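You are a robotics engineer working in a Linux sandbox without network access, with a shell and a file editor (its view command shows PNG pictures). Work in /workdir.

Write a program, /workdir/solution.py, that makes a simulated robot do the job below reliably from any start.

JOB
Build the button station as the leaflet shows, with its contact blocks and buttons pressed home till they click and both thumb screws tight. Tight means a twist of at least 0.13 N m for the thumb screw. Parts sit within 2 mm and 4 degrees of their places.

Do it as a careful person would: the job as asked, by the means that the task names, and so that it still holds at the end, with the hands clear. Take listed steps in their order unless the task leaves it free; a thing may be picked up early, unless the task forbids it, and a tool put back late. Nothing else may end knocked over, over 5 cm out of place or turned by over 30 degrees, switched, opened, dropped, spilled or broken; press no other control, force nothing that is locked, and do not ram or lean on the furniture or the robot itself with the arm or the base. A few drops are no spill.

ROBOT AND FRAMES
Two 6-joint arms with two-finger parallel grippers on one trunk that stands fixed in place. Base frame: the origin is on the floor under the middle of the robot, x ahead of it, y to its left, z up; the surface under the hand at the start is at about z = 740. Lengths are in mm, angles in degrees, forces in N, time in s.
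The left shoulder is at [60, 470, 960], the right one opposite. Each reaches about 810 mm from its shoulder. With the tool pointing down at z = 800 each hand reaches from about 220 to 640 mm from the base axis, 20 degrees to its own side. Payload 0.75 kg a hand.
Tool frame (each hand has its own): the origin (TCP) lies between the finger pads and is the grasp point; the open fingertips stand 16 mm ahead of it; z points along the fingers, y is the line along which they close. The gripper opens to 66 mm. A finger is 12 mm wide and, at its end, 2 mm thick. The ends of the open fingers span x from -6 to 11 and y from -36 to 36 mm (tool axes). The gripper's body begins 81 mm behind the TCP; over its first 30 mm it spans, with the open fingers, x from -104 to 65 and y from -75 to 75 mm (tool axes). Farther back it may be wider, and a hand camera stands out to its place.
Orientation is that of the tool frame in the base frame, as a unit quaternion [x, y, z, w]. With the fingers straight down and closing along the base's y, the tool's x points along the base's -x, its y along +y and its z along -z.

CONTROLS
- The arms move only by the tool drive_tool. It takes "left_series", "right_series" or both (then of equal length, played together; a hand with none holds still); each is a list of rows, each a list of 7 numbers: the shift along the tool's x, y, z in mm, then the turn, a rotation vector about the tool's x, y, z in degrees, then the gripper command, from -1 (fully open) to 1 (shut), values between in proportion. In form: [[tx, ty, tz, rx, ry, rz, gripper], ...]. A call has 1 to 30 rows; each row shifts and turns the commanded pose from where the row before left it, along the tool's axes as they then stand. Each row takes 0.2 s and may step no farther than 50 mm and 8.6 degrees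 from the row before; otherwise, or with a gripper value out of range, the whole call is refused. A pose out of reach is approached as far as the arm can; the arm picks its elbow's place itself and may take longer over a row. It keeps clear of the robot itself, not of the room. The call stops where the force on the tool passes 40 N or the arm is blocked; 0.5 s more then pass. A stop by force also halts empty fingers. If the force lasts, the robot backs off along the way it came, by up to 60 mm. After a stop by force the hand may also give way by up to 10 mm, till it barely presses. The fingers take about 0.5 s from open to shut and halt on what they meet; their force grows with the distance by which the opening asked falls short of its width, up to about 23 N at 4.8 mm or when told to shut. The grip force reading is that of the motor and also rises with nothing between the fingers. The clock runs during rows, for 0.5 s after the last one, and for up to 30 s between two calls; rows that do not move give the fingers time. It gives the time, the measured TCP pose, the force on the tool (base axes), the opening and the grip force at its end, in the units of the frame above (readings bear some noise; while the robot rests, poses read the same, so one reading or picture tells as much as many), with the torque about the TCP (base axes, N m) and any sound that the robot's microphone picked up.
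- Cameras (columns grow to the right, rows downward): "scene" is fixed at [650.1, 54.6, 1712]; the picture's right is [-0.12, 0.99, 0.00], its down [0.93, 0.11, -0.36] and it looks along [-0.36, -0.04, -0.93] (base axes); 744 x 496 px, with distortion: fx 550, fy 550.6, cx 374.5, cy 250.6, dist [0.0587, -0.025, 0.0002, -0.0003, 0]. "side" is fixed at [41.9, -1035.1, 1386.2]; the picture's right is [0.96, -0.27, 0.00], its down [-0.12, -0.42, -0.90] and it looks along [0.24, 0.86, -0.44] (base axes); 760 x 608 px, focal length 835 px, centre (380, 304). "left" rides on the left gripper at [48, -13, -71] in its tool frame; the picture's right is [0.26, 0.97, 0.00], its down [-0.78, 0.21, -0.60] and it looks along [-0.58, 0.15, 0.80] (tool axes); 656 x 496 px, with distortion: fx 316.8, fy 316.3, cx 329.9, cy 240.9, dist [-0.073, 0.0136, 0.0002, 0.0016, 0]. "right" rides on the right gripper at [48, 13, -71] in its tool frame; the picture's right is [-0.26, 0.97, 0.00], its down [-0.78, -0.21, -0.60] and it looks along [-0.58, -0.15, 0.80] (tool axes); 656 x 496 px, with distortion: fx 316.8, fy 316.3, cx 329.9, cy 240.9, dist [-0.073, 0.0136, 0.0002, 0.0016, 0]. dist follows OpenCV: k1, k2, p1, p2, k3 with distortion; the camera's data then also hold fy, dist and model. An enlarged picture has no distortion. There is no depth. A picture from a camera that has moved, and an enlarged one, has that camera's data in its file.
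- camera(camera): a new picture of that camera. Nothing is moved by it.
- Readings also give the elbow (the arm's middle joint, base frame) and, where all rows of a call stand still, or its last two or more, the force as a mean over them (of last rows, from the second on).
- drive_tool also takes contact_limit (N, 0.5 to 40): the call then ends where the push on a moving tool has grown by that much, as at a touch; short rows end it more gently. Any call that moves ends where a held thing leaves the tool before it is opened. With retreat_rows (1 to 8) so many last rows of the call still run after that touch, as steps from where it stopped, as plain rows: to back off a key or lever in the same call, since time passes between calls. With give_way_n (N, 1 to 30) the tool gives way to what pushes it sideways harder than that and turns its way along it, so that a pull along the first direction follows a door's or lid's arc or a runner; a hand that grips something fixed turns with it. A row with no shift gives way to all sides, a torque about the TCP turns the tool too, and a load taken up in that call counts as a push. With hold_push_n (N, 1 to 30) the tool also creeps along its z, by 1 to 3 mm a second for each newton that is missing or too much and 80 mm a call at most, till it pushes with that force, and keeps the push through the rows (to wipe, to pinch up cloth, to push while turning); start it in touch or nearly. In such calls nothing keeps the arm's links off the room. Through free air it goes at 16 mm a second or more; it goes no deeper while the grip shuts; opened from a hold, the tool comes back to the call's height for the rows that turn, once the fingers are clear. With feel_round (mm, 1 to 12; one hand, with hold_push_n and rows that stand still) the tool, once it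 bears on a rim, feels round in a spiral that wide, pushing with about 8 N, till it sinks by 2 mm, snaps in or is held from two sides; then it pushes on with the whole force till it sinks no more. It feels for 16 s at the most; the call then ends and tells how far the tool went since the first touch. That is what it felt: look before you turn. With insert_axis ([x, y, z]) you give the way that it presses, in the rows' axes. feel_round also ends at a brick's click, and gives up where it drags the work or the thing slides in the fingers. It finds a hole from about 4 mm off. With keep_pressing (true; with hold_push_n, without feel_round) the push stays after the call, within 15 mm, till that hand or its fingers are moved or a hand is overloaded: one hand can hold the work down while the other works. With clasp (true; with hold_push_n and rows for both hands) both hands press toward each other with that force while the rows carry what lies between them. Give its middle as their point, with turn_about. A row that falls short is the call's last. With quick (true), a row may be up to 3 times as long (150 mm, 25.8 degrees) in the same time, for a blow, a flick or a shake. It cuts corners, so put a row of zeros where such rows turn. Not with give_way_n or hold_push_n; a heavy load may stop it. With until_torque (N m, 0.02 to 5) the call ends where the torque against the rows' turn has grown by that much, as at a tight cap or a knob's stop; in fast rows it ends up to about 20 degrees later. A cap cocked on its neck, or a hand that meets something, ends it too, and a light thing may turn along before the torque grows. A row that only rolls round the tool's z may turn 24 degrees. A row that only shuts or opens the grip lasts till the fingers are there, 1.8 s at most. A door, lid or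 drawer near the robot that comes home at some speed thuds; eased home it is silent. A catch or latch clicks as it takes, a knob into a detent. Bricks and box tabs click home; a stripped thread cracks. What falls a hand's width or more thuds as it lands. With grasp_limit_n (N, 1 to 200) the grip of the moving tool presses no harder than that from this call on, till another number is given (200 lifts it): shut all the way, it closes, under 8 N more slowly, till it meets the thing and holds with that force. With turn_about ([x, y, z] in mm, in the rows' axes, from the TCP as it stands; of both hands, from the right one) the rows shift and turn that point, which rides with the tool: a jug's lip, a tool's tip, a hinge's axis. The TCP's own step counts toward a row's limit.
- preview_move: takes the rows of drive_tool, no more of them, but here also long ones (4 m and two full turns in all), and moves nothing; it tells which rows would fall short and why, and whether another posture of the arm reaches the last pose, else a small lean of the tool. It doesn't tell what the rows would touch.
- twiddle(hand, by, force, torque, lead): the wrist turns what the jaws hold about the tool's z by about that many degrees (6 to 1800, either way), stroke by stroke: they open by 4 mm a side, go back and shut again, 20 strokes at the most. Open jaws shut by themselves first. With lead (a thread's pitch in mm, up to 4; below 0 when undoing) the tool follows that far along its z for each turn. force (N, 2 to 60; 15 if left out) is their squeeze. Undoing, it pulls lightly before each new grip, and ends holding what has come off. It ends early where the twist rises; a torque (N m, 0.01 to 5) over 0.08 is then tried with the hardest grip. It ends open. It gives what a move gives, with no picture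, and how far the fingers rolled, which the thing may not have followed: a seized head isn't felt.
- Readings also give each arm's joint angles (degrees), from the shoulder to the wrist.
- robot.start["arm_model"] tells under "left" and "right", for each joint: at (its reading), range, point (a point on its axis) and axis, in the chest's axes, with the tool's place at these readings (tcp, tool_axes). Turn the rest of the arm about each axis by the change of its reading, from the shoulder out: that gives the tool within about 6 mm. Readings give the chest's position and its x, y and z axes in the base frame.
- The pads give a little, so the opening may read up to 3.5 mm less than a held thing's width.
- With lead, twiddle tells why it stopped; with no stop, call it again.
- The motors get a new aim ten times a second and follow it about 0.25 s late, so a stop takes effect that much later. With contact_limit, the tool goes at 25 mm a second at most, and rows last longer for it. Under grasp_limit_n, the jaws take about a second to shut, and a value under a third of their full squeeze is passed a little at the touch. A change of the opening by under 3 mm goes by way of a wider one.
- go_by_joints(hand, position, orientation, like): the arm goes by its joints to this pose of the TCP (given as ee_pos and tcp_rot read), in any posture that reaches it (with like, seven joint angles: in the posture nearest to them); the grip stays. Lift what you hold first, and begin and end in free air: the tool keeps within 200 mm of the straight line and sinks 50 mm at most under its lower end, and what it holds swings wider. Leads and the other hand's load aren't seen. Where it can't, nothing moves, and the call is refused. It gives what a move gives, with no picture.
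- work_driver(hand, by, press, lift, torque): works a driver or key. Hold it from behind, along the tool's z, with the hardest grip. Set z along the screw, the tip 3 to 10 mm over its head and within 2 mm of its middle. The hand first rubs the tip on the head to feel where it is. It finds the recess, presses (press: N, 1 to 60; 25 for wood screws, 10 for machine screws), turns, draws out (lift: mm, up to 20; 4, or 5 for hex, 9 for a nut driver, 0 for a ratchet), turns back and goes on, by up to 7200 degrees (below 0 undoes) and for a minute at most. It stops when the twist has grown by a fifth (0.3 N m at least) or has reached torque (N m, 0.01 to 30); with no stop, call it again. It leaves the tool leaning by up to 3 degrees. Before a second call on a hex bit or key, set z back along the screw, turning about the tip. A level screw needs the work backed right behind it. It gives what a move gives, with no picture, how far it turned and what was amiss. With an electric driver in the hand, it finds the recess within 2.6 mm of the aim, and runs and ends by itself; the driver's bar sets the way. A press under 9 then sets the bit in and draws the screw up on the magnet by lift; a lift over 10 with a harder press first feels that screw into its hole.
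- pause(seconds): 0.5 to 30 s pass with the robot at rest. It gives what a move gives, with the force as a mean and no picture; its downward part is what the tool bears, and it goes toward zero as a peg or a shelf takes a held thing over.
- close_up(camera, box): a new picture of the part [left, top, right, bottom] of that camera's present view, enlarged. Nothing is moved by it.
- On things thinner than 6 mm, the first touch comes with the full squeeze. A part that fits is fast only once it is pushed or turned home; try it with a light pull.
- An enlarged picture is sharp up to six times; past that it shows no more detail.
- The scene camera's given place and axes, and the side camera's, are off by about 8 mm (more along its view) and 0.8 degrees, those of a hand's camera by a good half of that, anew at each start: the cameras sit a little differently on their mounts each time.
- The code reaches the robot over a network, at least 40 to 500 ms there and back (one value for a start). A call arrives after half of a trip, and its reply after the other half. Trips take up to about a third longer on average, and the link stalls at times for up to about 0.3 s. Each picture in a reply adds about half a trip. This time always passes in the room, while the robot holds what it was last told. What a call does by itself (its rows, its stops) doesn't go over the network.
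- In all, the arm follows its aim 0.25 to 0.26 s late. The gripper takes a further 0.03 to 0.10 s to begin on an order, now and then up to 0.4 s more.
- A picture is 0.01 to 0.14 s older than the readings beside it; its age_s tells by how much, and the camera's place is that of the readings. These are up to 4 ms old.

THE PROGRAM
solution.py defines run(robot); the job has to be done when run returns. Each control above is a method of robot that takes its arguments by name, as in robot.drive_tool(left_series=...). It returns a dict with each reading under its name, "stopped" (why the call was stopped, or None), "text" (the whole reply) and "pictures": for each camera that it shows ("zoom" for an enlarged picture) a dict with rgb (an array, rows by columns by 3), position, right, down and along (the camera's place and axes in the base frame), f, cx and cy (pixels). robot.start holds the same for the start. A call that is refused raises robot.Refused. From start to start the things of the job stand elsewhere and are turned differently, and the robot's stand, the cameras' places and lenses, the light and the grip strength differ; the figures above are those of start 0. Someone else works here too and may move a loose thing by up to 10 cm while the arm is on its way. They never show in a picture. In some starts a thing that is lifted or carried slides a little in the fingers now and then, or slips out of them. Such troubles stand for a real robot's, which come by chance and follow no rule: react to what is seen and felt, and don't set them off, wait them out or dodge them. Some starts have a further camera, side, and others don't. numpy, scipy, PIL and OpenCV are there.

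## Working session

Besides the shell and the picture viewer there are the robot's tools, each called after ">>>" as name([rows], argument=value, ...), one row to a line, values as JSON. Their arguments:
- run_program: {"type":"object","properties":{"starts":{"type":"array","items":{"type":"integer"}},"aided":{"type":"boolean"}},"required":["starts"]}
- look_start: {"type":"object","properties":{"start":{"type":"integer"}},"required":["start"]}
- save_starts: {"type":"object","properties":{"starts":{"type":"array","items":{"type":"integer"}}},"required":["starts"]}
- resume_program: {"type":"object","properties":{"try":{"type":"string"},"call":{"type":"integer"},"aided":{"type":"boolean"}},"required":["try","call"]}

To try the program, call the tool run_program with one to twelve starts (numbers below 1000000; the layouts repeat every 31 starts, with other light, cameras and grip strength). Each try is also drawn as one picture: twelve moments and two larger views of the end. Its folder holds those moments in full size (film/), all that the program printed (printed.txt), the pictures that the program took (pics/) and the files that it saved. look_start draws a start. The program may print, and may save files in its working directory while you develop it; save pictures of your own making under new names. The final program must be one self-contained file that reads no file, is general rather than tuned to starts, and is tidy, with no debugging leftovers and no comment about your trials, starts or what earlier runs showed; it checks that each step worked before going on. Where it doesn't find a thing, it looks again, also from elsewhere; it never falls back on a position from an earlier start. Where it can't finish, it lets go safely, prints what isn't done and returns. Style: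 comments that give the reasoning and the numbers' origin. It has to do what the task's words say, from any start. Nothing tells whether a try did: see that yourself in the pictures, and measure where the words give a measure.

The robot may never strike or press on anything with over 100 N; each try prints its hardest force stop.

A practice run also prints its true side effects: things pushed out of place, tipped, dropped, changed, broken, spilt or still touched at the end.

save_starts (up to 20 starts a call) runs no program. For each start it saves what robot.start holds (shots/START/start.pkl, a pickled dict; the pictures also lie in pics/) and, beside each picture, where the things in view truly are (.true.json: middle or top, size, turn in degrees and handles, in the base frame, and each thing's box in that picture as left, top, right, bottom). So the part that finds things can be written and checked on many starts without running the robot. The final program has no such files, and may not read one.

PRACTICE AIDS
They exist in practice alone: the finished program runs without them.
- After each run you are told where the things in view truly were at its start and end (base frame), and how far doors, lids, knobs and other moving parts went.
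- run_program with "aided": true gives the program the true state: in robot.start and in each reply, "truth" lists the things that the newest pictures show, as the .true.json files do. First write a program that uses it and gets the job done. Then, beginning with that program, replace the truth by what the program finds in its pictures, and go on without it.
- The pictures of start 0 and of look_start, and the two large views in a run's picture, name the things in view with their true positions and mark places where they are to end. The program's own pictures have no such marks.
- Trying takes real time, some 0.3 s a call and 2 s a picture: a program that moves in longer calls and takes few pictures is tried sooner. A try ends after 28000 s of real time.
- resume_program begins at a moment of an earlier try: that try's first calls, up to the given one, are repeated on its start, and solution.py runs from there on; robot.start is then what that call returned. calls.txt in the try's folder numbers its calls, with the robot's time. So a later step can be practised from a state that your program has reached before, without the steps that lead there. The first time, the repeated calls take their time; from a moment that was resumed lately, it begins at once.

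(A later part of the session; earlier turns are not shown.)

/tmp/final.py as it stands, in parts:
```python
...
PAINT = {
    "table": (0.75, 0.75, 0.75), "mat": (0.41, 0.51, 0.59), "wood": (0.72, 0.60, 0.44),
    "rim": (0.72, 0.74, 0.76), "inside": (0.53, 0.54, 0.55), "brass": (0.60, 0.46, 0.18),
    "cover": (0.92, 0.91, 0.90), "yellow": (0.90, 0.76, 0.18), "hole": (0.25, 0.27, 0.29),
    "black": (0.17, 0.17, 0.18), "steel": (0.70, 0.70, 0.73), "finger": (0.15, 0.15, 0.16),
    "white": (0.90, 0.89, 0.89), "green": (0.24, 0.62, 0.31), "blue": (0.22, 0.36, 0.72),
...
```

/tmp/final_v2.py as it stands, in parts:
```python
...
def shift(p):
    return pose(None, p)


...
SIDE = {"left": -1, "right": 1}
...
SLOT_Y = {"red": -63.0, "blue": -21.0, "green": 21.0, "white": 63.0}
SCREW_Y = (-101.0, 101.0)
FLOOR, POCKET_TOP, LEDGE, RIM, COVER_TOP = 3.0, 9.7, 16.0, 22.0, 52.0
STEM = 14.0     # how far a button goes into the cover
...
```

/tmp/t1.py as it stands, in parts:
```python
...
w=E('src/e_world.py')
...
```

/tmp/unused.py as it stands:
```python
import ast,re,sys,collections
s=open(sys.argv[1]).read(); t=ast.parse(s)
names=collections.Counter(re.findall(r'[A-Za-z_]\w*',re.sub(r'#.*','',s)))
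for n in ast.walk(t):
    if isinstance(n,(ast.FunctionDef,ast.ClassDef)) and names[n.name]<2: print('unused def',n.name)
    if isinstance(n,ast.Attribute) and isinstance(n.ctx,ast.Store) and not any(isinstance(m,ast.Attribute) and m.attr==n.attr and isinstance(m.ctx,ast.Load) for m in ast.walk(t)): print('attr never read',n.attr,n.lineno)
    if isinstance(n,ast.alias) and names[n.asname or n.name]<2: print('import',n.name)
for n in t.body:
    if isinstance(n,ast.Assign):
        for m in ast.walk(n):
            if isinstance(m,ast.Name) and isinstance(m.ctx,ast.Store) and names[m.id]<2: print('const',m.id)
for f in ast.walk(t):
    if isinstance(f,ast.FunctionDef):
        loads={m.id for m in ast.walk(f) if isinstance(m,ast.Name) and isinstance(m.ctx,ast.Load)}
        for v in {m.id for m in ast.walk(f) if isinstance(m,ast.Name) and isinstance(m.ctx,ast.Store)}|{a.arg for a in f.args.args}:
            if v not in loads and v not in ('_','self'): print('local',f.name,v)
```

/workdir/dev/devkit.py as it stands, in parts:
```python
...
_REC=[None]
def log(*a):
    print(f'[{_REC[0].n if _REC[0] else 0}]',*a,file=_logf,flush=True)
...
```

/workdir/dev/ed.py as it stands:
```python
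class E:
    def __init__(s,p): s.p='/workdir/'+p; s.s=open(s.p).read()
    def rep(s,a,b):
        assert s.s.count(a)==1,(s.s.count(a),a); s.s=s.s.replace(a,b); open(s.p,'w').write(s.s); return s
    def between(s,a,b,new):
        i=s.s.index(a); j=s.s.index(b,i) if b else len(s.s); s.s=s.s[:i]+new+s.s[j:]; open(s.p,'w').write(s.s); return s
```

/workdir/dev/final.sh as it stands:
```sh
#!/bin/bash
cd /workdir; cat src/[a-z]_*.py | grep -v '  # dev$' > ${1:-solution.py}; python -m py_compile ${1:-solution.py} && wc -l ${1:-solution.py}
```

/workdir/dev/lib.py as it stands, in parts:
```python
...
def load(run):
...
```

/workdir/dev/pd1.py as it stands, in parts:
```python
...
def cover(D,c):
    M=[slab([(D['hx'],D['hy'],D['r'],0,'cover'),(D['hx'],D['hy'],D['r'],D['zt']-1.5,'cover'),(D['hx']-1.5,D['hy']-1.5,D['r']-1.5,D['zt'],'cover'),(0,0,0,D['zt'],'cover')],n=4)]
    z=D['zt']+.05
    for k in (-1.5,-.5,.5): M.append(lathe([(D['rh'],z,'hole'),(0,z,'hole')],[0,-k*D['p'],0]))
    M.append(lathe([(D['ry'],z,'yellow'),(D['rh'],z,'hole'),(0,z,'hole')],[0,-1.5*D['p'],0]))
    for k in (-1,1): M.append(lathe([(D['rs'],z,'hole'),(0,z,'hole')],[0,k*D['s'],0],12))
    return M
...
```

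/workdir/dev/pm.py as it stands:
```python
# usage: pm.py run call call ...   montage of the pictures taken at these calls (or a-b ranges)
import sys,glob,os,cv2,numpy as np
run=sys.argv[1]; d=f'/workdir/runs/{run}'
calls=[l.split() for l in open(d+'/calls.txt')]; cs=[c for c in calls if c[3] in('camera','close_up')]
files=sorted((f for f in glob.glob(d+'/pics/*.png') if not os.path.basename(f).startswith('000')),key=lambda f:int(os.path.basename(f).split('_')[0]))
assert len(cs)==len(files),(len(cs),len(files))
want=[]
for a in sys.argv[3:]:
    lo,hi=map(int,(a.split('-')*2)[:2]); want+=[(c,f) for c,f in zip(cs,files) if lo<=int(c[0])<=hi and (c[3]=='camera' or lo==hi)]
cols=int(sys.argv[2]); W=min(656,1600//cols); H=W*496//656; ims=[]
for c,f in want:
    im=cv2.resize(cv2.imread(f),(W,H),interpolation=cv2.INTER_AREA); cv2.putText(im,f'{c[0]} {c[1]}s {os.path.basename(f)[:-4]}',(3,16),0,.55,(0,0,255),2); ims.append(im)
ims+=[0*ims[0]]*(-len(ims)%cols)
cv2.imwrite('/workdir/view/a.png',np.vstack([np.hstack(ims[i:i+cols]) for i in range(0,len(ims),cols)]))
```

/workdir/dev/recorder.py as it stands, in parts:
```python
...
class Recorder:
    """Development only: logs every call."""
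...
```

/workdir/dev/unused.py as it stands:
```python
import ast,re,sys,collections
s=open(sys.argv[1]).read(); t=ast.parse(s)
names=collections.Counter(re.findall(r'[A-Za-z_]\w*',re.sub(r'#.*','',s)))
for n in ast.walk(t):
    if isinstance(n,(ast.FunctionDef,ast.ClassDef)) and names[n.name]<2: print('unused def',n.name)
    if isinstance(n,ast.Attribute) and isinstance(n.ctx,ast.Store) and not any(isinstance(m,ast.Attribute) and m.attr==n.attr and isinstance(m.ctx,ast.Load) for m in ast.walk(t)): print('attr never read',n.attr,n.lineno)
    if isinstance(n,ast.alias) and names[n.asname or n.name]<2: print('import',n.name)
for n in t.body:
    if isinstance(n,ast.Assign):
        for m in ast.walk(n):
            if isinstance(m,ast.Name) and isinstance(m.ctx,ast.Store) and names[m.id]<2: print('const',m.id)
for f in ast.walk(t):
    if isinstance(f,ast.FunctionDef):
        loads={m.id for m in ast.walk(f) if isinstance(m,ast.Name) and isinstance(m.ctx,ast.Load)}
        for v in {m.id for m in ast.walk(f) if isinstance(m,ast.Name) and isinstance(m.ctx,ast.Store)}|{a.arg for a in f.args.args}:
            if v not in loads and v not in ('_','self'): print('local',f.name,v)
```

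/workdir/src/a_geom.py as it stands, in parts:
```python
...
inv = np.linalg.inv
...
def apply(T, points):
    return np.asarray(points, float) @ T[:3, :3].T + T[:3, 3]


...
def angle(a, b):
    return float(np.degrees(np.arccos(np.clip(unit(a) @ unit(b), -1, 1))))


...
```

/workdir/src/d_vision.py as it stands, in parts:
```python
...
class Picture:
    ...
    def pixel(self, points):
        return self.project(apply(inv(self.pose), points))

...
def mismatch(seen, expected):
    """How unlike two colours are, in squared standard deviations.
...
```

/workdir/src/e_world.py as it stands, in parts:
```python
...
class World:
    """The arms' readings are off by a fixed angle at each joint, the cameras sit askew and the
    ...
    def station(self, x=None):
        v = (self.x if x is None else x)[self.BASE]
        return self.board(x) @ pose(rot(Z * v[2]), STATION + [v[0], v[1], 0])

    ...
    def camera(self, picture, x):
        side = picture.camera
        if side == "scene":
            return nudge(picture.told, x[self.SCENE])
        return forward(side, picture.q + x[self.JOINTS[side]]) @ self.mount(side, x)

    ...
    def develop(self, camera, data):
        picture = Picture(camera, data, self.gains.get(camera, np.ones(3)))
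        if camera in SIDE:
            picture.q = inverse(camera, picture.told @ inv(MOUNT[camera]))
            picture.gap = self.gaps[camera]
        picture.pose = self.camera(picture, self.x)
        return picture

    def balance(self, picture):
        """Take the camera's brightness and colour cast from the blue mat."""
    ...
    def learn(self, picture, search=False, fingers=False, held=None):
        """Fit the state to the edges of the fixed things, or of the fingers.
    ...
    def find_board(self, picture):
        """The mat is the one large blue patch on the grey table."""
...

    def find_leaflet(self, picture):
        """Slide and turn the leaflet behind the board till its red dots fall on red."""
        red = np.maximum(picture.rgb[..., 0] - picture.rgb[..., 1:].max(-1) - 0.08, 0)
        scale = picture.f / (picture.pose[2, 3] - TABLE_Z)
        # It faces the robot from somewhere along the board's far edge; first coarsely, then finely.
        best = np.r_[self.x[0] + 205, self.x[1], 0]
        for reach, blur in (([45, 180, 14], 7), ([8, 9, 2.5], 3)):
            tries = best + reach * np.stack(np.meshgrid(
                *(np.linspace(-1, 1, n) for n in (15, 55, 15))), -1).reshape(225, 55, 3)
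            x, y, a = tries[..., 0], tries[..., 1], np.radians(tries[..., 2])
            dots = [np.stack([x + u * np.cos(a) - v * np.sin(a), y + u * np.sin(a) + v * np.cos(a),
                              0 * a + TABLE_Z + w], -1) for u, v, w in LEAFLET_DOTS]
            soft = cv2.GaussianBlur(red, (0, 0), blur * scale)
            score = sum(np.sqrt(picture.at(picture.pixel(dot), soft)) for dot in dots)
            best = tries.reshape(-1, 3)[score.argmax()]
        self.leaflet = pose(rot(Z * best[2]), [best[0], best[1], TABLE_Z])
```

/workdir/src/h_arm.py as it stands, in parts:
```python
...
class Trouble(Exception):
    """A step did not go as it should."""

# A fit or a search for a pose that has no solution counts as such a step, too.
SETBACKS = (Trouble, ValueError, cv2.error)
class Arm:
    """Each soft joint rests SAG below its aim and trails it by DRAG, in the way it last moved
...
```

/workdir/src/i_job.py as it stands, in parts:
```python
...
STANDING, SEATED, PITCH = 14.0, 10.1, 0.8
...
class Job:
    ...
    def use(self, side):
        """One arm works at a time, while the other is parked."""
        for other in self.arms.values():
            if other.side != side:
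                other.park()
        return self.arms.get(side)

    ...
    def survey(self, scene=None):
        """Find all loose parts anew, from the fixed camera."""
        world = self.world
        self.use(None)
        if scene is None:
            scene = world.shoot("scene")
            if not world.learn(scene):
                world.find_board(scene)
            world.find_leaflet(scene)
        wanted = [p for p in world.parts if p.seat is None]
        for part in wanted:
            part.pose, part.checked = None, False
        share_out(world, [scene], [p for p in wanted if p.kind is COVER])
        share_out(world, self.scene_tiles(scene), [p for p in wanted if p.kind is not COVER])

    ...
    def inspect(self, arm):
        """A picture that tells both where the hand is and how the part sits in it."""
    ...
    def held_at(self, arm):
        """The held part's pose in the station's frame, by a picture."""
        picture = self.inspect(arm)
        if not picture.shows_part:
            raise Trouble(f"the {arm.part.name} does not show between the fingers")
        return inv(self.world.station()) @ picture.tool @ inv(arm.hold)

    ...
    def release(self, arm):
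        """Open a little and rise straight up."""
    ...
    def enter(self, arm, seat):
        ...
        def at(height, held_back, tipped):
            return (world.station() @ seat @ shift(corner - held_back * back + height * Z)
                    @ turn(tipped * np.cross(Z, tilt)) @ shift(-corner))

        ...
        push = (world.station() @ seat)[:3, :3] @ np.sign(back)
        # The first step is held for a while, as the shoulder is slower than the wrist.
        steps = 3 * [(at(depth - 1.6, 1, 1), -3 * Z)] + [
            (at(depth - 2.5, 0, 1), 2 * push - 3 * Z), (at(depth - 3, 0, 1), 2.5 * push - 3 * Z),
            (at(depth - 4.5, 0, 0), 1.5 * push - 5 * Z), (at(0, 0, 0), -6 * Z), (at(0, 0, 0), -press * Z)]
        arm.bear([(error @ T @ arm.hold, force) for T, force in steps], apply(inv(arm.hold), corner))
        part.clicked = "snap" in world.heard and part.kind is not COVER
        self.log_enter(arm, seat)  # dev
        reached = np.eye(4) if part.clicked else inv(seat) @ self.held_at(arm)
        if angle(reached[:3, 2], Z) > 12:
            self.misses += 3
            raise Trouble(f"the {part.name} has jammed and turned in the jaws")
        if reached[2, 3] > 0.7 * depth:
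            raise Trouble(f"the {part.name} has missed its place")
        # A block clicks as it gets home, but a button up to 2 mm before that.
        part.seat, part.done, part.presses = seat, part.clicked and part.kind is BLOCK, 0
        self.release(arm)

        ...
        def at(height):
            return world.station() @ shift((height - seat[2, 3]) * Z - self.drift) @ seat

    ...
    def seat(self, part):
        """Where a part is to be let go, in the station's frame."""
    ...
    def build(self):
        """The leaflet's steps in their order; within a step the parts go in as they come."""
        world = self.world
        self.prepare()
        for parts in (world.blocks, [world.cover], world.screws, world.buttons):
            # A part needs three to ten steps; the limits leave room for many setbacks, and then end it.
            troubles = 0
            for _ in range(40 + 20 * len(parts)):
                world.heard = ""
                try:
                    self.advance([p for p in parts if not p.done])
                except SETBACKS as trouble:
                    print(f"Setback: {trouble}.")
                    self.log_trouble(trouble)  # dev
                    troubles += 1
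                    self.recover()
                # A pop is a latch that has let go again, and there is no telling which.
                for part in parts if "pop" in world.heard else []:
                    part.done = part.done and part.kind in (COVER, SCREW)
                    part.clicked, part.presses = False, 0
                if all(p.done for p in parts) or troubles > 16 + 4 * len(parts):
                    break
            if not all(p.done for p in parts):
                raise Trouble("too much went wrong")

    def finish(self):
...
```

```bash
cd /workdir; md5sum solution.py; export OMP_NUM_THREADS=1; grep -n 'shows_part' src/*.py; grep -h -B3 -A1 'TROUBLE.*\(jammed\|missed its place\|does not show between\)' runs/0[23]*_start*/log.txt | grep -e entered -e TROUBLE | cut -c1-110 | paste - - | sed 's/ e \[[^]]*\]//' | tail -40; python dev/pm.py 037_start262 4 115-150
```

```text
3c92ab13de05a6d9b8b24c10bb35e47d  solution.py
src/d_vision.py:19:        self.shows_board = self.shows_part = False
src/i_job.py:205:        picture.shows_part = fit.support > 0.25
src/i_job.py:206:        if picture.shows_part:
src/i_job.py:213:        if not picture.shows_part:
src/i_job.py:268:            if not (picture.shows_board and picture.shows_part):
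[163] entered cover  z 7.7	[164] TROUBLE the cover has missed its place
[637] entered white button  z 15.5	[638] TROUBLE the white button has missed its place
[651] entered white button  z 15.9	[652] TROUBLE the white button has missed its place
[663] entered white button  z 15.5	[664] TROUBLE the white button has missed its place
[675] entered white button  z 11.9	[676] TROUBLE the white button has missed its place
[700] entered white button  z 12.9	[701] TROUBLE the white button has missed its place
[723] entered white button  z 8.9	[724] TROUBLE the white button has missed its place
[199] entered cover  z 5.9	[200] TROUBLE the cover has missed its place
[211] entered cover  z 12.1	[212] TROUBLE the cover has missed its place
[225] entered cover  z 11.3	[226] TROUBLE the cover has missed its place
[237] entered cover  z 8.5	[238] TROUBLE the cover has missed its place
[646] entered green button  z 12.7	[647] TROUBLE the green button has missed its place
[135] entered cover  z 7.8	[136] TROUBLE the cover has missed its place
[147] entered cover  z 11.5	[148] TROUBLE the cover has missed its place
[159] entered cover  z 7.7	[160] TROUBLE the cover has missed its place
[171] entered cover  z 9.7	[172] TROUBLE the cover has missed its place
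[614] entered white button  z 3.7	[615] TROUBLE the white button has missed its place 
[726] entered blue button  z 12.4	[727] TROUBLE the blue button has missed its place 
[567] entered green button  z 12.7	[568] TROUBLE the green button has missed its place 
[555] entered green button  z 10.1	[556] TROUBLE the green button has missed its place 
[143] entered cover  z 4.7	[144] TROUBLE the cover has missed its place 
[170] entered cover  z 4.8	[171] TROUBLE the cover has missed its place 
[180] entered cover  z 8.6	[181] TROUBLE the cover has missed its place 
[198] entered cover pop z 14.7	[199] TROUBLE the cover has missed its place 
[212] entered cover snap z 14.3	[213] TROUBLE the cover has missed its place 
[248] entered cover  z 17.3	[249] TROUBLE the cover has missed its place 
[134] entered cover  z 8.6	[135] TROUBLE the cover has missed its place 
[121] entered cover  z 5.1	[122] TROUBLE the cover has missed its place 
[133] entered cover  z 9.1	[134] TROUBLE the cover has missed its place 
[145] entered cover  z 12.5	[146] TROUBLE the cover has missed its place 
[223] entered cover  z 8.3	[224] TROUBLE the cover has missed its place 
[233] entered cover  z 10.2	[234] TROUBLE the cover has missed its place 
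[253] entered cover  z 15.9	[254] TROUBLE the cover has missed its place 
[295] entered cover  z 15.9	[296] TROUBLE the cover has missed its place 
[317] entered cover pop, pop, poppop z 25.4	[318] TROUBLE the cover has missed its place 
[198] entered cover  z 5.1	[199] TROUBLE the cover has missed its place 
[212] entered cover  z 7.7	[213] TROUBLE the cover has missed its place 
[226] entered cover  z 9.3	[227] TROUBLE the cover has missed its place 
[238] entered cover  z 11.1	[239] TROUBLE the cover has missed its place 
[643] entered green button  z 13.0	[644] TROUBLE the green button has missed its place 
```

View /workdir/view/a.png

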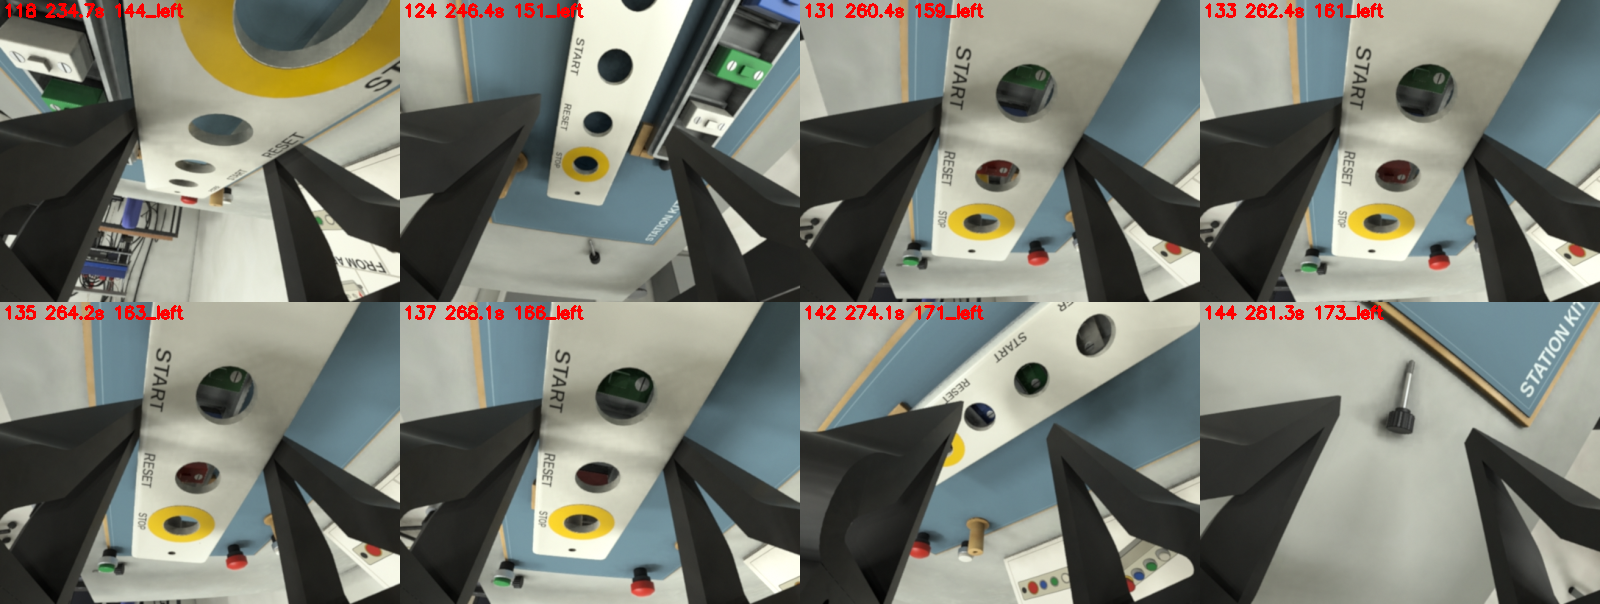

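```bash
cd /workdir; export OMP_NUM_THREADS=1; cat > /tmp/t4.py <<'EOF'
exec(open('/workdir/dev/ed.py').read())
E('src/d_vision.py').rep('''        self.shows_board = self.shows_part = False
''','''        # What share of the board's edges, and of the held part's, it shows; 0 if too few to go by.
        self.shows_board = self.shows_part = 0.0
''')
j=E('src/i_job.py')
j.rep('picture.shows_part = fit.support > 0.25','picture.shows_part = fit.support * (fit.support > 0.25)')
j.rep('''        reached = np.eye(4) if part.clicked else inv(seat) @ self.held_at(arm)
        if angle(reached[:3, 2], Z) > 12:
''','''        # Even short of its click a part may stick so fast that it would lift the whole station. So the
        # hand lets go, unless a clear picture or, failing that, its own height shows that it is not in.
        reached = world.station() @ seat if part.clicked else inv(error) @ arm.tool @ inv(arm.hold)
        picture = None if part.clicked else self.inspect(arm)
        if picture and picture.shows_board and picture.shows_part > 0.4:
            reached = picture.tool @ inv(arm.hold)
        reached = inv(world.station() @ seat) @ reached
        if angle(reached[:3, 2], Z) > 12:
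''')
E('src/e_world.py').rep('''    def find_leaflet(self, picture):''','''    def bare_share(self, picture):
        """How much of the place between the cleats shows the mat instead of the station."""
        x, y = np.meshgrid(np.linspace(-24, 24, 9), np.linspace(-110, 110, 37))
        seen = picture.at(picture.pixel(apply(self.station(), np.stack([x, y, 0 * x], -1))))
        return (mismatch(seen, np.array(PAINT["mat"])) < 0.5).mean()

    def find_leaflet(self, picture):''')
EOF
python /tmp/t4.py; cat > dev/bs.py <<'EOF'
exec(open('/workdir/dev/lib.py').read())
def filedata(f):
    d=json.load(open(f[:-4]+'.json')); d['rgb']=cv2.imread(f)[:,:,::-1]; return d
for d in sys.argv[1:]:
    fs=sorted(glob.glob(d+'/pics/*scene.png'),key=lambda f:int(os.path.basename(f).split('_')[0])); w=World(None); out=[]
    fs=fs[1:] or fs
    p=w.develop('scene',filedata(fs[0])); ok=w.find_board(p); w.balance(p)
    for f in fs[:12]:
        p=w.develop('scene',filedata(f)); w.learn(p); out.append(round(float(w.bare_share(p)),2))
    print(d[-8:],out,end=' ',flush=True)
EOF
python dev/bs.py runs/035_start2* runs/037_start2* > /tmp/b1.txt 2>&1 & python dev/bs.py shots/*; wait; echo; cat /tmp/b1.txt; echo; grep -h -A3 'entered' runs/03[34]_start*/log.txt | grep -A0 'entered cover' | sed 's/.* z //' | tr '\n' ' '; python dev/pm.py 037_start262 4 96-117
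```

```text
shots/0 [0.0] shots/1 [0.0] shots/10 [0.0] shots/11 [0.0] shots/12 [0.0] shots/13 [0.0] shots/14 [0.0] shots/15 [0.0] shots/16 [0.0] shots/17 [0.0] shots/18 [0.0] shots/19 [0.0] shots/2 [0.0] shots/20 [0.0] shots/21 [0.0] shots/22 [0.0] shots/23 [0.0] shots/24 [0.0] shots/25 [0.0] shots/26 [0.0] shots/27 [0.0] shots/28 [0.0] shots/29 [0.0] shots/3 [0.0] shots/30 [0.0] shots/4 [0.0] shots/5 [0.0] shots/6 [0.0] shots/7 [0.0] shots/8 [0.0] shots/9 [0.0] 
start248 [0.0, 0.0] start249 [0.0, 0.0] start250 [0.0, 0.0] start251 [0.0, 0.0] start252 [0.0, 0.0] start253 [0.0, 0.0] start254 [0.0, 0.0, 0.01] start255 [0.0, 0.0] start256 [0.0, 0.0] start257 [0.0, 0.0] start258 [0.0, 0.0] start259 [0.0, 0.0] start260 [0.0, 0.0] start261 [0.0, 0.0] start262 [0.0, 0.0, 0.52, 0.55, 0.55, 0.55, 0.55, 0.44, 0.5, 0.5, 0.5, 0.5] start263 [0.0, 0.0] start264 [0.0, 0.0] start265 [0.0, 0.0] start266 [0.0, 0.0] start267 [0.0, 0.0] start268 [0.0, 0.0] start269 [0.0, 0.0] start270 [0.0, 0.0] start271 [0.0, 0.0] 
2.5 -- 4.5 -- 4.7 -- 3.8 -- 1.7 -- 4.8 -- 8.6 -- 14.7 -- 14.3 -- 17.3 -- 8.6 -- 2.8 -- 1.2 -- 1.6 -- 5.1 -- 9.1 -- 12.5 -- 8.3 -- 10.2 -- 15.9 -- 15.9 -- 25.4 -- 3.0 -- 5.1 -- 7.7 -- 9.3 -- 11.1 -- 1.3 -- 2.3 -- 1.0 -- -0.1 -- 0.3 -- 0.9 -- 0.6 -- 1.4 -- -0.2 -- 1.0 -- -0.5 -- 1.2 -- -0.0 -- 0.9 
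```

View /workdir/view/a.png

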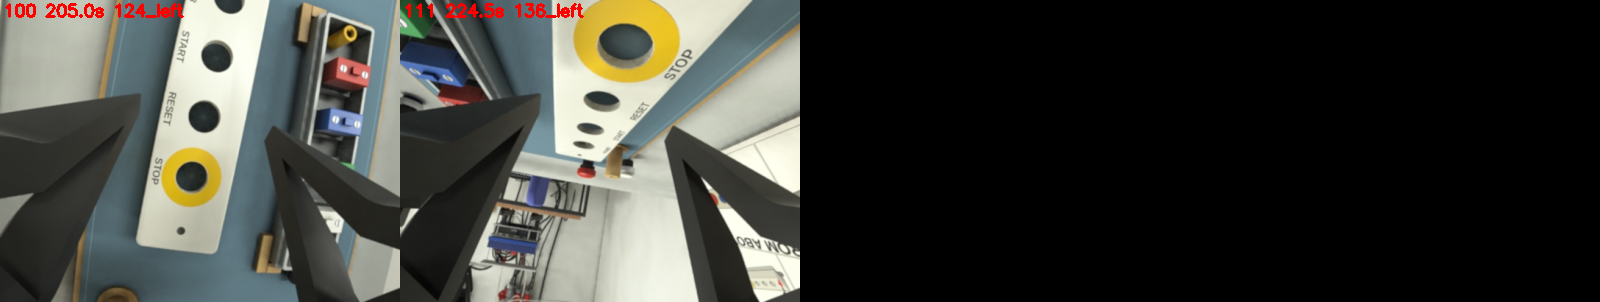

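```bash
cd /workdir; export OMP_NUM_THREADS=1; cat > /tmp/t5.py <<'EOF'
exec(open('/workdir/dev/ed.py').read())
E('src/h_arm.py').rep('''# A fit or a search for a pose''','''class Hopeless(Exception):
    """Going on could only do harm."""


# A fit or a search for a pose''')
j=E('src/i_job.py')
j.rep('''            if not world.learn(scene):
                world.find_board(scene)
''','''            # Either the board has been pushed, or the station is no longer where the arms take it to be.
            if not world.learn(scene) or world.cleats_empty(scene):
                if world.find_board(scene) and world.cleats_empty(scene):
                    raise Hopeless("the station has come out of its cleats")
''')
j.rep('''                raise Trouble("too much went wrong")''','''                raise Hopeless("too much went wrong")''')
j.rep('''    except SETBACKS as trouble:
        print(f"Given up''','''    except (Hopeless, *SETBACKS) as trouble:
        print(f"Given up''')
j.between('''        # Even short of its click''','''        # A block clicks as it gets home''','''        if not part.clicked:
            # Even short of its click a part may stick so fast that it would lift the whole station. So
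            # the hand lets go, unless a clear picture, or else its own height, shows the part is not in.
            reached = inv(error) @ arm.tool @ inv(arm.hold)
            picture = self.inspect(arm)
            if picture.shows_board and picture.shows_part > 0.4:
                reached = picture.tool @ inv(arm.hold)
            reached = inv(world.station() @ seat) @ reached
            self.log_stand(reached)  # dev
            if angle(reached[:3, 2], Z) > 12:
                self.misses += 3
                raise Trouble(f"the {part.name} has jammed and turned in the jaws")
            if reached[2, 3] > 0.7 * depth:
                raise Trouble(f"the {part.name} has missed its place")
''')
w=E('src/e_world.py')
w.rep('''    def bare_share(self, picture):
        """How much of the place between the cleats shows the mat instead of the station."""
''','''    def cleats_empty(self, picture):
        """Whether the mat shows in over a quarter of the place that the station should hide."""
''')
w.rep('< 0.5).mean()\n','< 0.5).mean() > 0.25\n')
EOF
python /tmp/t5.py; bash dev/final.sh /tmp/final_v3.py; diff /tmp/final_v2.py /tmp/final_v3.py; awk 'length>110' /tmp/final_v3.py; python dev/unused.py /tmp/final_v3.py
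cat > dev/bs2.py <<'EOF'
exec(open('/workdir/dev/lib.py').read())
def filedata(f):
    d=json.load(open(f[:-4]+'.json')); d['rgb']=cv2.imread(f)[:,:,::-1]; return d
fs=sorted(glob.glob('runs/037_start262/pics/*scene.png'),key=lambda f:int(os.path.basename(f).split('_')[0]))[1:]
for f in fs[2:8]:
    w=World(None); p=w.develop('scene',filedata(fs[0])); w.find_board(p); w.balance(p)
    for q in w.blocks: q.seat=shift([0,SLOT_Y[q.colour],FLOOR])
    w.cover.seat=shift(LEDGE*Z)
    for q,y in zip(w.screws,SCREW_Y): q.seat=shift([0,y,SEATED])
    for q in (w.buttons[0],w.buttons[2]): q.seat=shift([0,SLOT_Y[q.colour],COVER_TOP-STEM])
    p=w.develop('scene',filedata(f)); print(f[-14:],round(w.learn(p),2),w.cleats_empty(p),round(w.find_board(p),2),w.last_fit.support,w.cleats_empty(p))
EOF
python dev/bs2.py
cat > dev/x10.py <<'EOF'

def run(robot):
    _REC[0]=R=Recorder(robot); job=Job(R); w=job.world
    arm=job.arms['right']; arm.opening=0; job.release(arm)
    for p in w.blocks+[w.cover]+w.buttons[:3]: p.seat=job.seat(p); p.done=p is not w.buttons[1]
    for s,y in zip(w.screws,SCREW_Y): s.seat=shift([0,y,SEATED]); s.done=True
    job.use(None)
    R.start=dict(robot.start,pictures={s:R.camera(camera=s)['pictures'][s] for s in SIDE})
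    adv,ent,bear,insp=Job.advance,Job.enter,Arm.bear,Job.inspect; F={}
    Job.advance=lambda self,parts: adv(self,parts) if parts else None
    def enter(self,a,seat):
        F['in']=True
        try: ent(self,a,seat)
        finally: F.clear()
    def bear2(self,*a):
        r=bear(self,*a)
        if F: log('suppressed',w.heard); w.heard=''; F['blind']=True
        return r
    def inspect(self,a):
        p=insp(self,a)
        if F.get('blind'): p.shows_part=0
        return p
    Job.enter,Arm.bear,Job.inspect=enter,bear2,inspect
    job.build(); job.finish(); print([p.name for p in w.parts if not p.done])
EOF
bash dev/mk.sh dev/recorder.py dev/devkit.py dev/x10.py
```

```text
2363 /tmp/final_v3.py
416c416,417
<         self.shows_board = self.shows_part = False
---
>         # What share of the board's edges, and of the held part's, it shows; 0 if too few to go by.
>         self.shows_board = self.shows_part = 0.0
821a823,828
>     def cleats_empty(self, picture):
>         """Whether the mat shows in over a quarter of the place that the station should hide."""
>         x, y = np.meshgrid(np.linspace(-24, 24, 9), np.linspace(-110, 110, 37))
>         seen = picture.at(picture.pixel(apply(self.station(), np.stack([x, y, 0 * x], -1))))
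>         return (mismatch(seen, np.array(PAINT["mat"])) < 0.5).mean() > 0.25
> 
1441a1449,1452
> class Hopeless(Exception):
>     """Going on could only do harm."""
> 
> 
1833,1834c1844,1847
<             if not world.learn(scene):
<                 world.find_board(scene)
---
>             # Either the board has been pushed, or the station is no longer where the arms take it to be.
>             if not world.learn(scene) or world.cleats_empty(scene):
>                 if world.find_board(scene) and world.cleats_empty(scene):
>                     raise Hopeless("the station has come out of its cleats")
1932c1945
<         picture.shows_part = fit.support > 0.25
---
>         picture.shows_part = fit.support * (fit.support > 0.25)
2054,2059c2067,2079
<         reached = np.eye(4) if part.clicked else inv(seat) @ self.held_at(arm)
<         if angle(reached[:3, 2], Z) > 12:
<             self.misses += 3
<             raise Trouble(f"the {part.name} has jammed and turned in the jaws")
<         if reached[2, 3] > 0.7 * depth:
<             raise Trouble(f"the {part.name} has missed its place")
---
>         if not part.clicked:
>             # Even short of its click a part may stick so fast that it would lift the whole station. So
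>             # the hand lets go, unless a clear picture, or else its own height, shows the part is not in.
>             reached = inv(error) @ arm.tool @ inv(arm.hold)
>             picture = self.inspect(arm)
>             if picture.shows_board and picture.shows_part > 0.4:
>                 reached = picture.tool @ inv(arm.hold)
>             reached = inv(world.station() @ seat) @ reached
>             if angle(reached[:3, 2], Z) > 12:
>                 self.misses += 3
>                 raise Trouble(f"the {part.name} has jammed and turned in the jaws")
>             if reached[2, 3] > 0.7 * depth:
>                 raise Trouble(f"the {part.name} has missed its place")
2323c2343
<                 raise Trouble("too much went wrong")
---
>                 raise Hopeless("too much went wrong")
2338c2358
<     except SETBACKS as trouble:
---
>     except (Hopeless, *SETBACKS) as trouble:
/629_scene.png 0.46 True 0.47 0.46963478351066495 True
/691_scene.png 0.48 True 0.48 0.4849445114826981 True
/709_scene.png 0.48 True 0.48 0.4832912712429238 True
/734_scene.png 0.48 True 0.48 0.48488618583973286 True
/781_scene.png 0.49 True 0.49 0.4862709715612453 True
/836_scene.png 0.49 True 0.49 0.4892802257451289 True
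2484 solution.py
```

>>> resume_program(try="037_start262", call=554)

```text
start 262: the program ran to its end; ended at 1095 s after 129 calls; force stops 0; side effects: none; picture: runs/039_start262/film.png
truly, at the start (base frame, mm): station cover middle [510.0, -3.0, 767.0], turned 88.0 degrees; white contact block middle [336.0, -20.0, 764.0], turned -26.0 degrees; green contact block middle [445.0, 325.0, 764.0], turned 121.0 degrees; blue contact block middle [513.0, 237.0, 764.0], turned 161.0 degrees; red contact block middle [349.0, 269.0, 764.0], turned 83.0 degrees; white button middle [591.0, -208.0, 763.0], turned 18.0 degrees; green button middle [320.0, -273.0, 763.0], turned 64.0 degrees; blue button middle [256.0, -146.0, 754.0], turned 45.0 degrees; red button middle [525.0, -249.0, 767.0], turned 101.0 degrees; thumb screw middle [418.0, 384.0, 747.0], turned -76.0 degrees; thumb screw middle [308.0, -361.0, 750.0], turned 104.0 degrees; station base middle [395.0, 29.0, 760.0], turned -90.0 degrees; station kit board middle [455.0, 20.0, 767.0], turned -90.0 degrees; button station leaflet middle [773.0, 12.0, 873.0], turned -86.0 degrees
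truly, at the end (base frame, mm): station cover middle [393.0, 21.0, 783.0], turned -90.0 degrees; green contact block middle [393.0, 42.0, 768.0], turned 89.0 degrees; white button middle [394.0, 84.0, 801.0], turned -148.0 degrees; green button middle [393.0, 42.0, 801.0], turned -116.0 degrees; blue button middle [393.0, 0.0, 801.0], turned 126.0 degrees; red button middle [393.0, -42.0, 806.0], turned -5.0 degrees; thumb screw middle [393.0, 122.0, 788.0], turned -8.0 degrees; thumb screw middle [392.0, -80.0, 788.0], turned -168.0 degrees
Setback: the white button has slid in the jaws.
Setback: the white button has slid in the jaws.
[]
```

```bash
cd /workdir; cp /tmp/final_v3.py solution.py; grep -v 'learn\|\] aim' runs/039_start262/log.txt | cut -c1-170
```

```text
[37] SURVEY [('white button', ([594, -207, 767], 0))]
[39] measure blue button [-0.4 -1.8  1.2 -0.6 -0.7  0.5] sup 0.46 z 39.2
[48] measure blue button [-0.   0.1  0.  -0.   0.   0.3] sup 0.40 z 38.0
[48] MOVE white button   right final 8.2 w 28.8 tilt 15 15 at [ 587. -206.  779.]  cpu 10
[50] found white button [('white', 151, 0.83, 0), ('white', 150, 0.82, 0), ('white', 122, 0.52, 0)] [-0.1  0.2 -0.2]
[50] MOVE white button checked  right final 8.2 w 28.8 tilt 15 15 at [ 587. -206.  779.]  cpu 11
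[54] take off [-2.7  1.4  3.8 -0.7 -1.4  0.2]
[55] take off [-0.3  1.2  2.6 -0.7 -1.  -0.1]
[61] TROUBLE the white button has slid in the jaws 
[65] MOVE white button  held right final 9.8 w 28.2 tilt 11 25 at [393.  66. 843.]  cpu 12
[67] TROUBLE the white button has slid in the jaws 
[71] MOVE white button  held right stage 10.6 w 28.2 tilt 24 9 at [397.  80. 872.] ([288.0, 0.0], 0) cpu 13
[77] MOVE white button   left final 0.0 w 28.8 tilt 0 0 at [291.   1. 772.]  cpu 13
[80] found white button [('white', 180, 0.59, 0), ('white', 180, 0.59, 0)] [-0.9 -1.9 -0.2]
[80] MOVE white button checked  left final 0.0 w 28.8 tilt 0 0 at [290.   0. 771.]  cpu 14
[84] take off [ 0.8 -1.  -0.2 -0.8 -0.5  0. ]
[98] suppressed snap
[98] entered white button  e [-0.1 -1.2  0.3 -0.   0.6  0. ] z -0.5
[99] stand [ 0.7  0.6 -0.5] 0.7 sup 0.54
[104] measure white button [-0.8 -0.2 -0.4 -0.4  1.3 -0.2] sup 0.50 z 37.6
[112] measure white button [-0.3 -0.7 -0.9 -1.2  0.9 -1.2] sup 0.55 z 37.1
[120] measure white button [-0.3 -0.8 -0.9 -1.5  1.  -2.3] sup 0.53 z 37.1
[128] measure white button [-0.3 -0.6 -0.4 -1.2  0.9  1. ] sup 0.54 z 37.6
```

```bash
cd /workdir; cmp solution.py /tmp/final_v3.py && md5sum solution.py; grep -c '# dev' solution.py
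```

```text
c30e25697e7aec1ecc7d4317a306c8cc  solution.py
0
```

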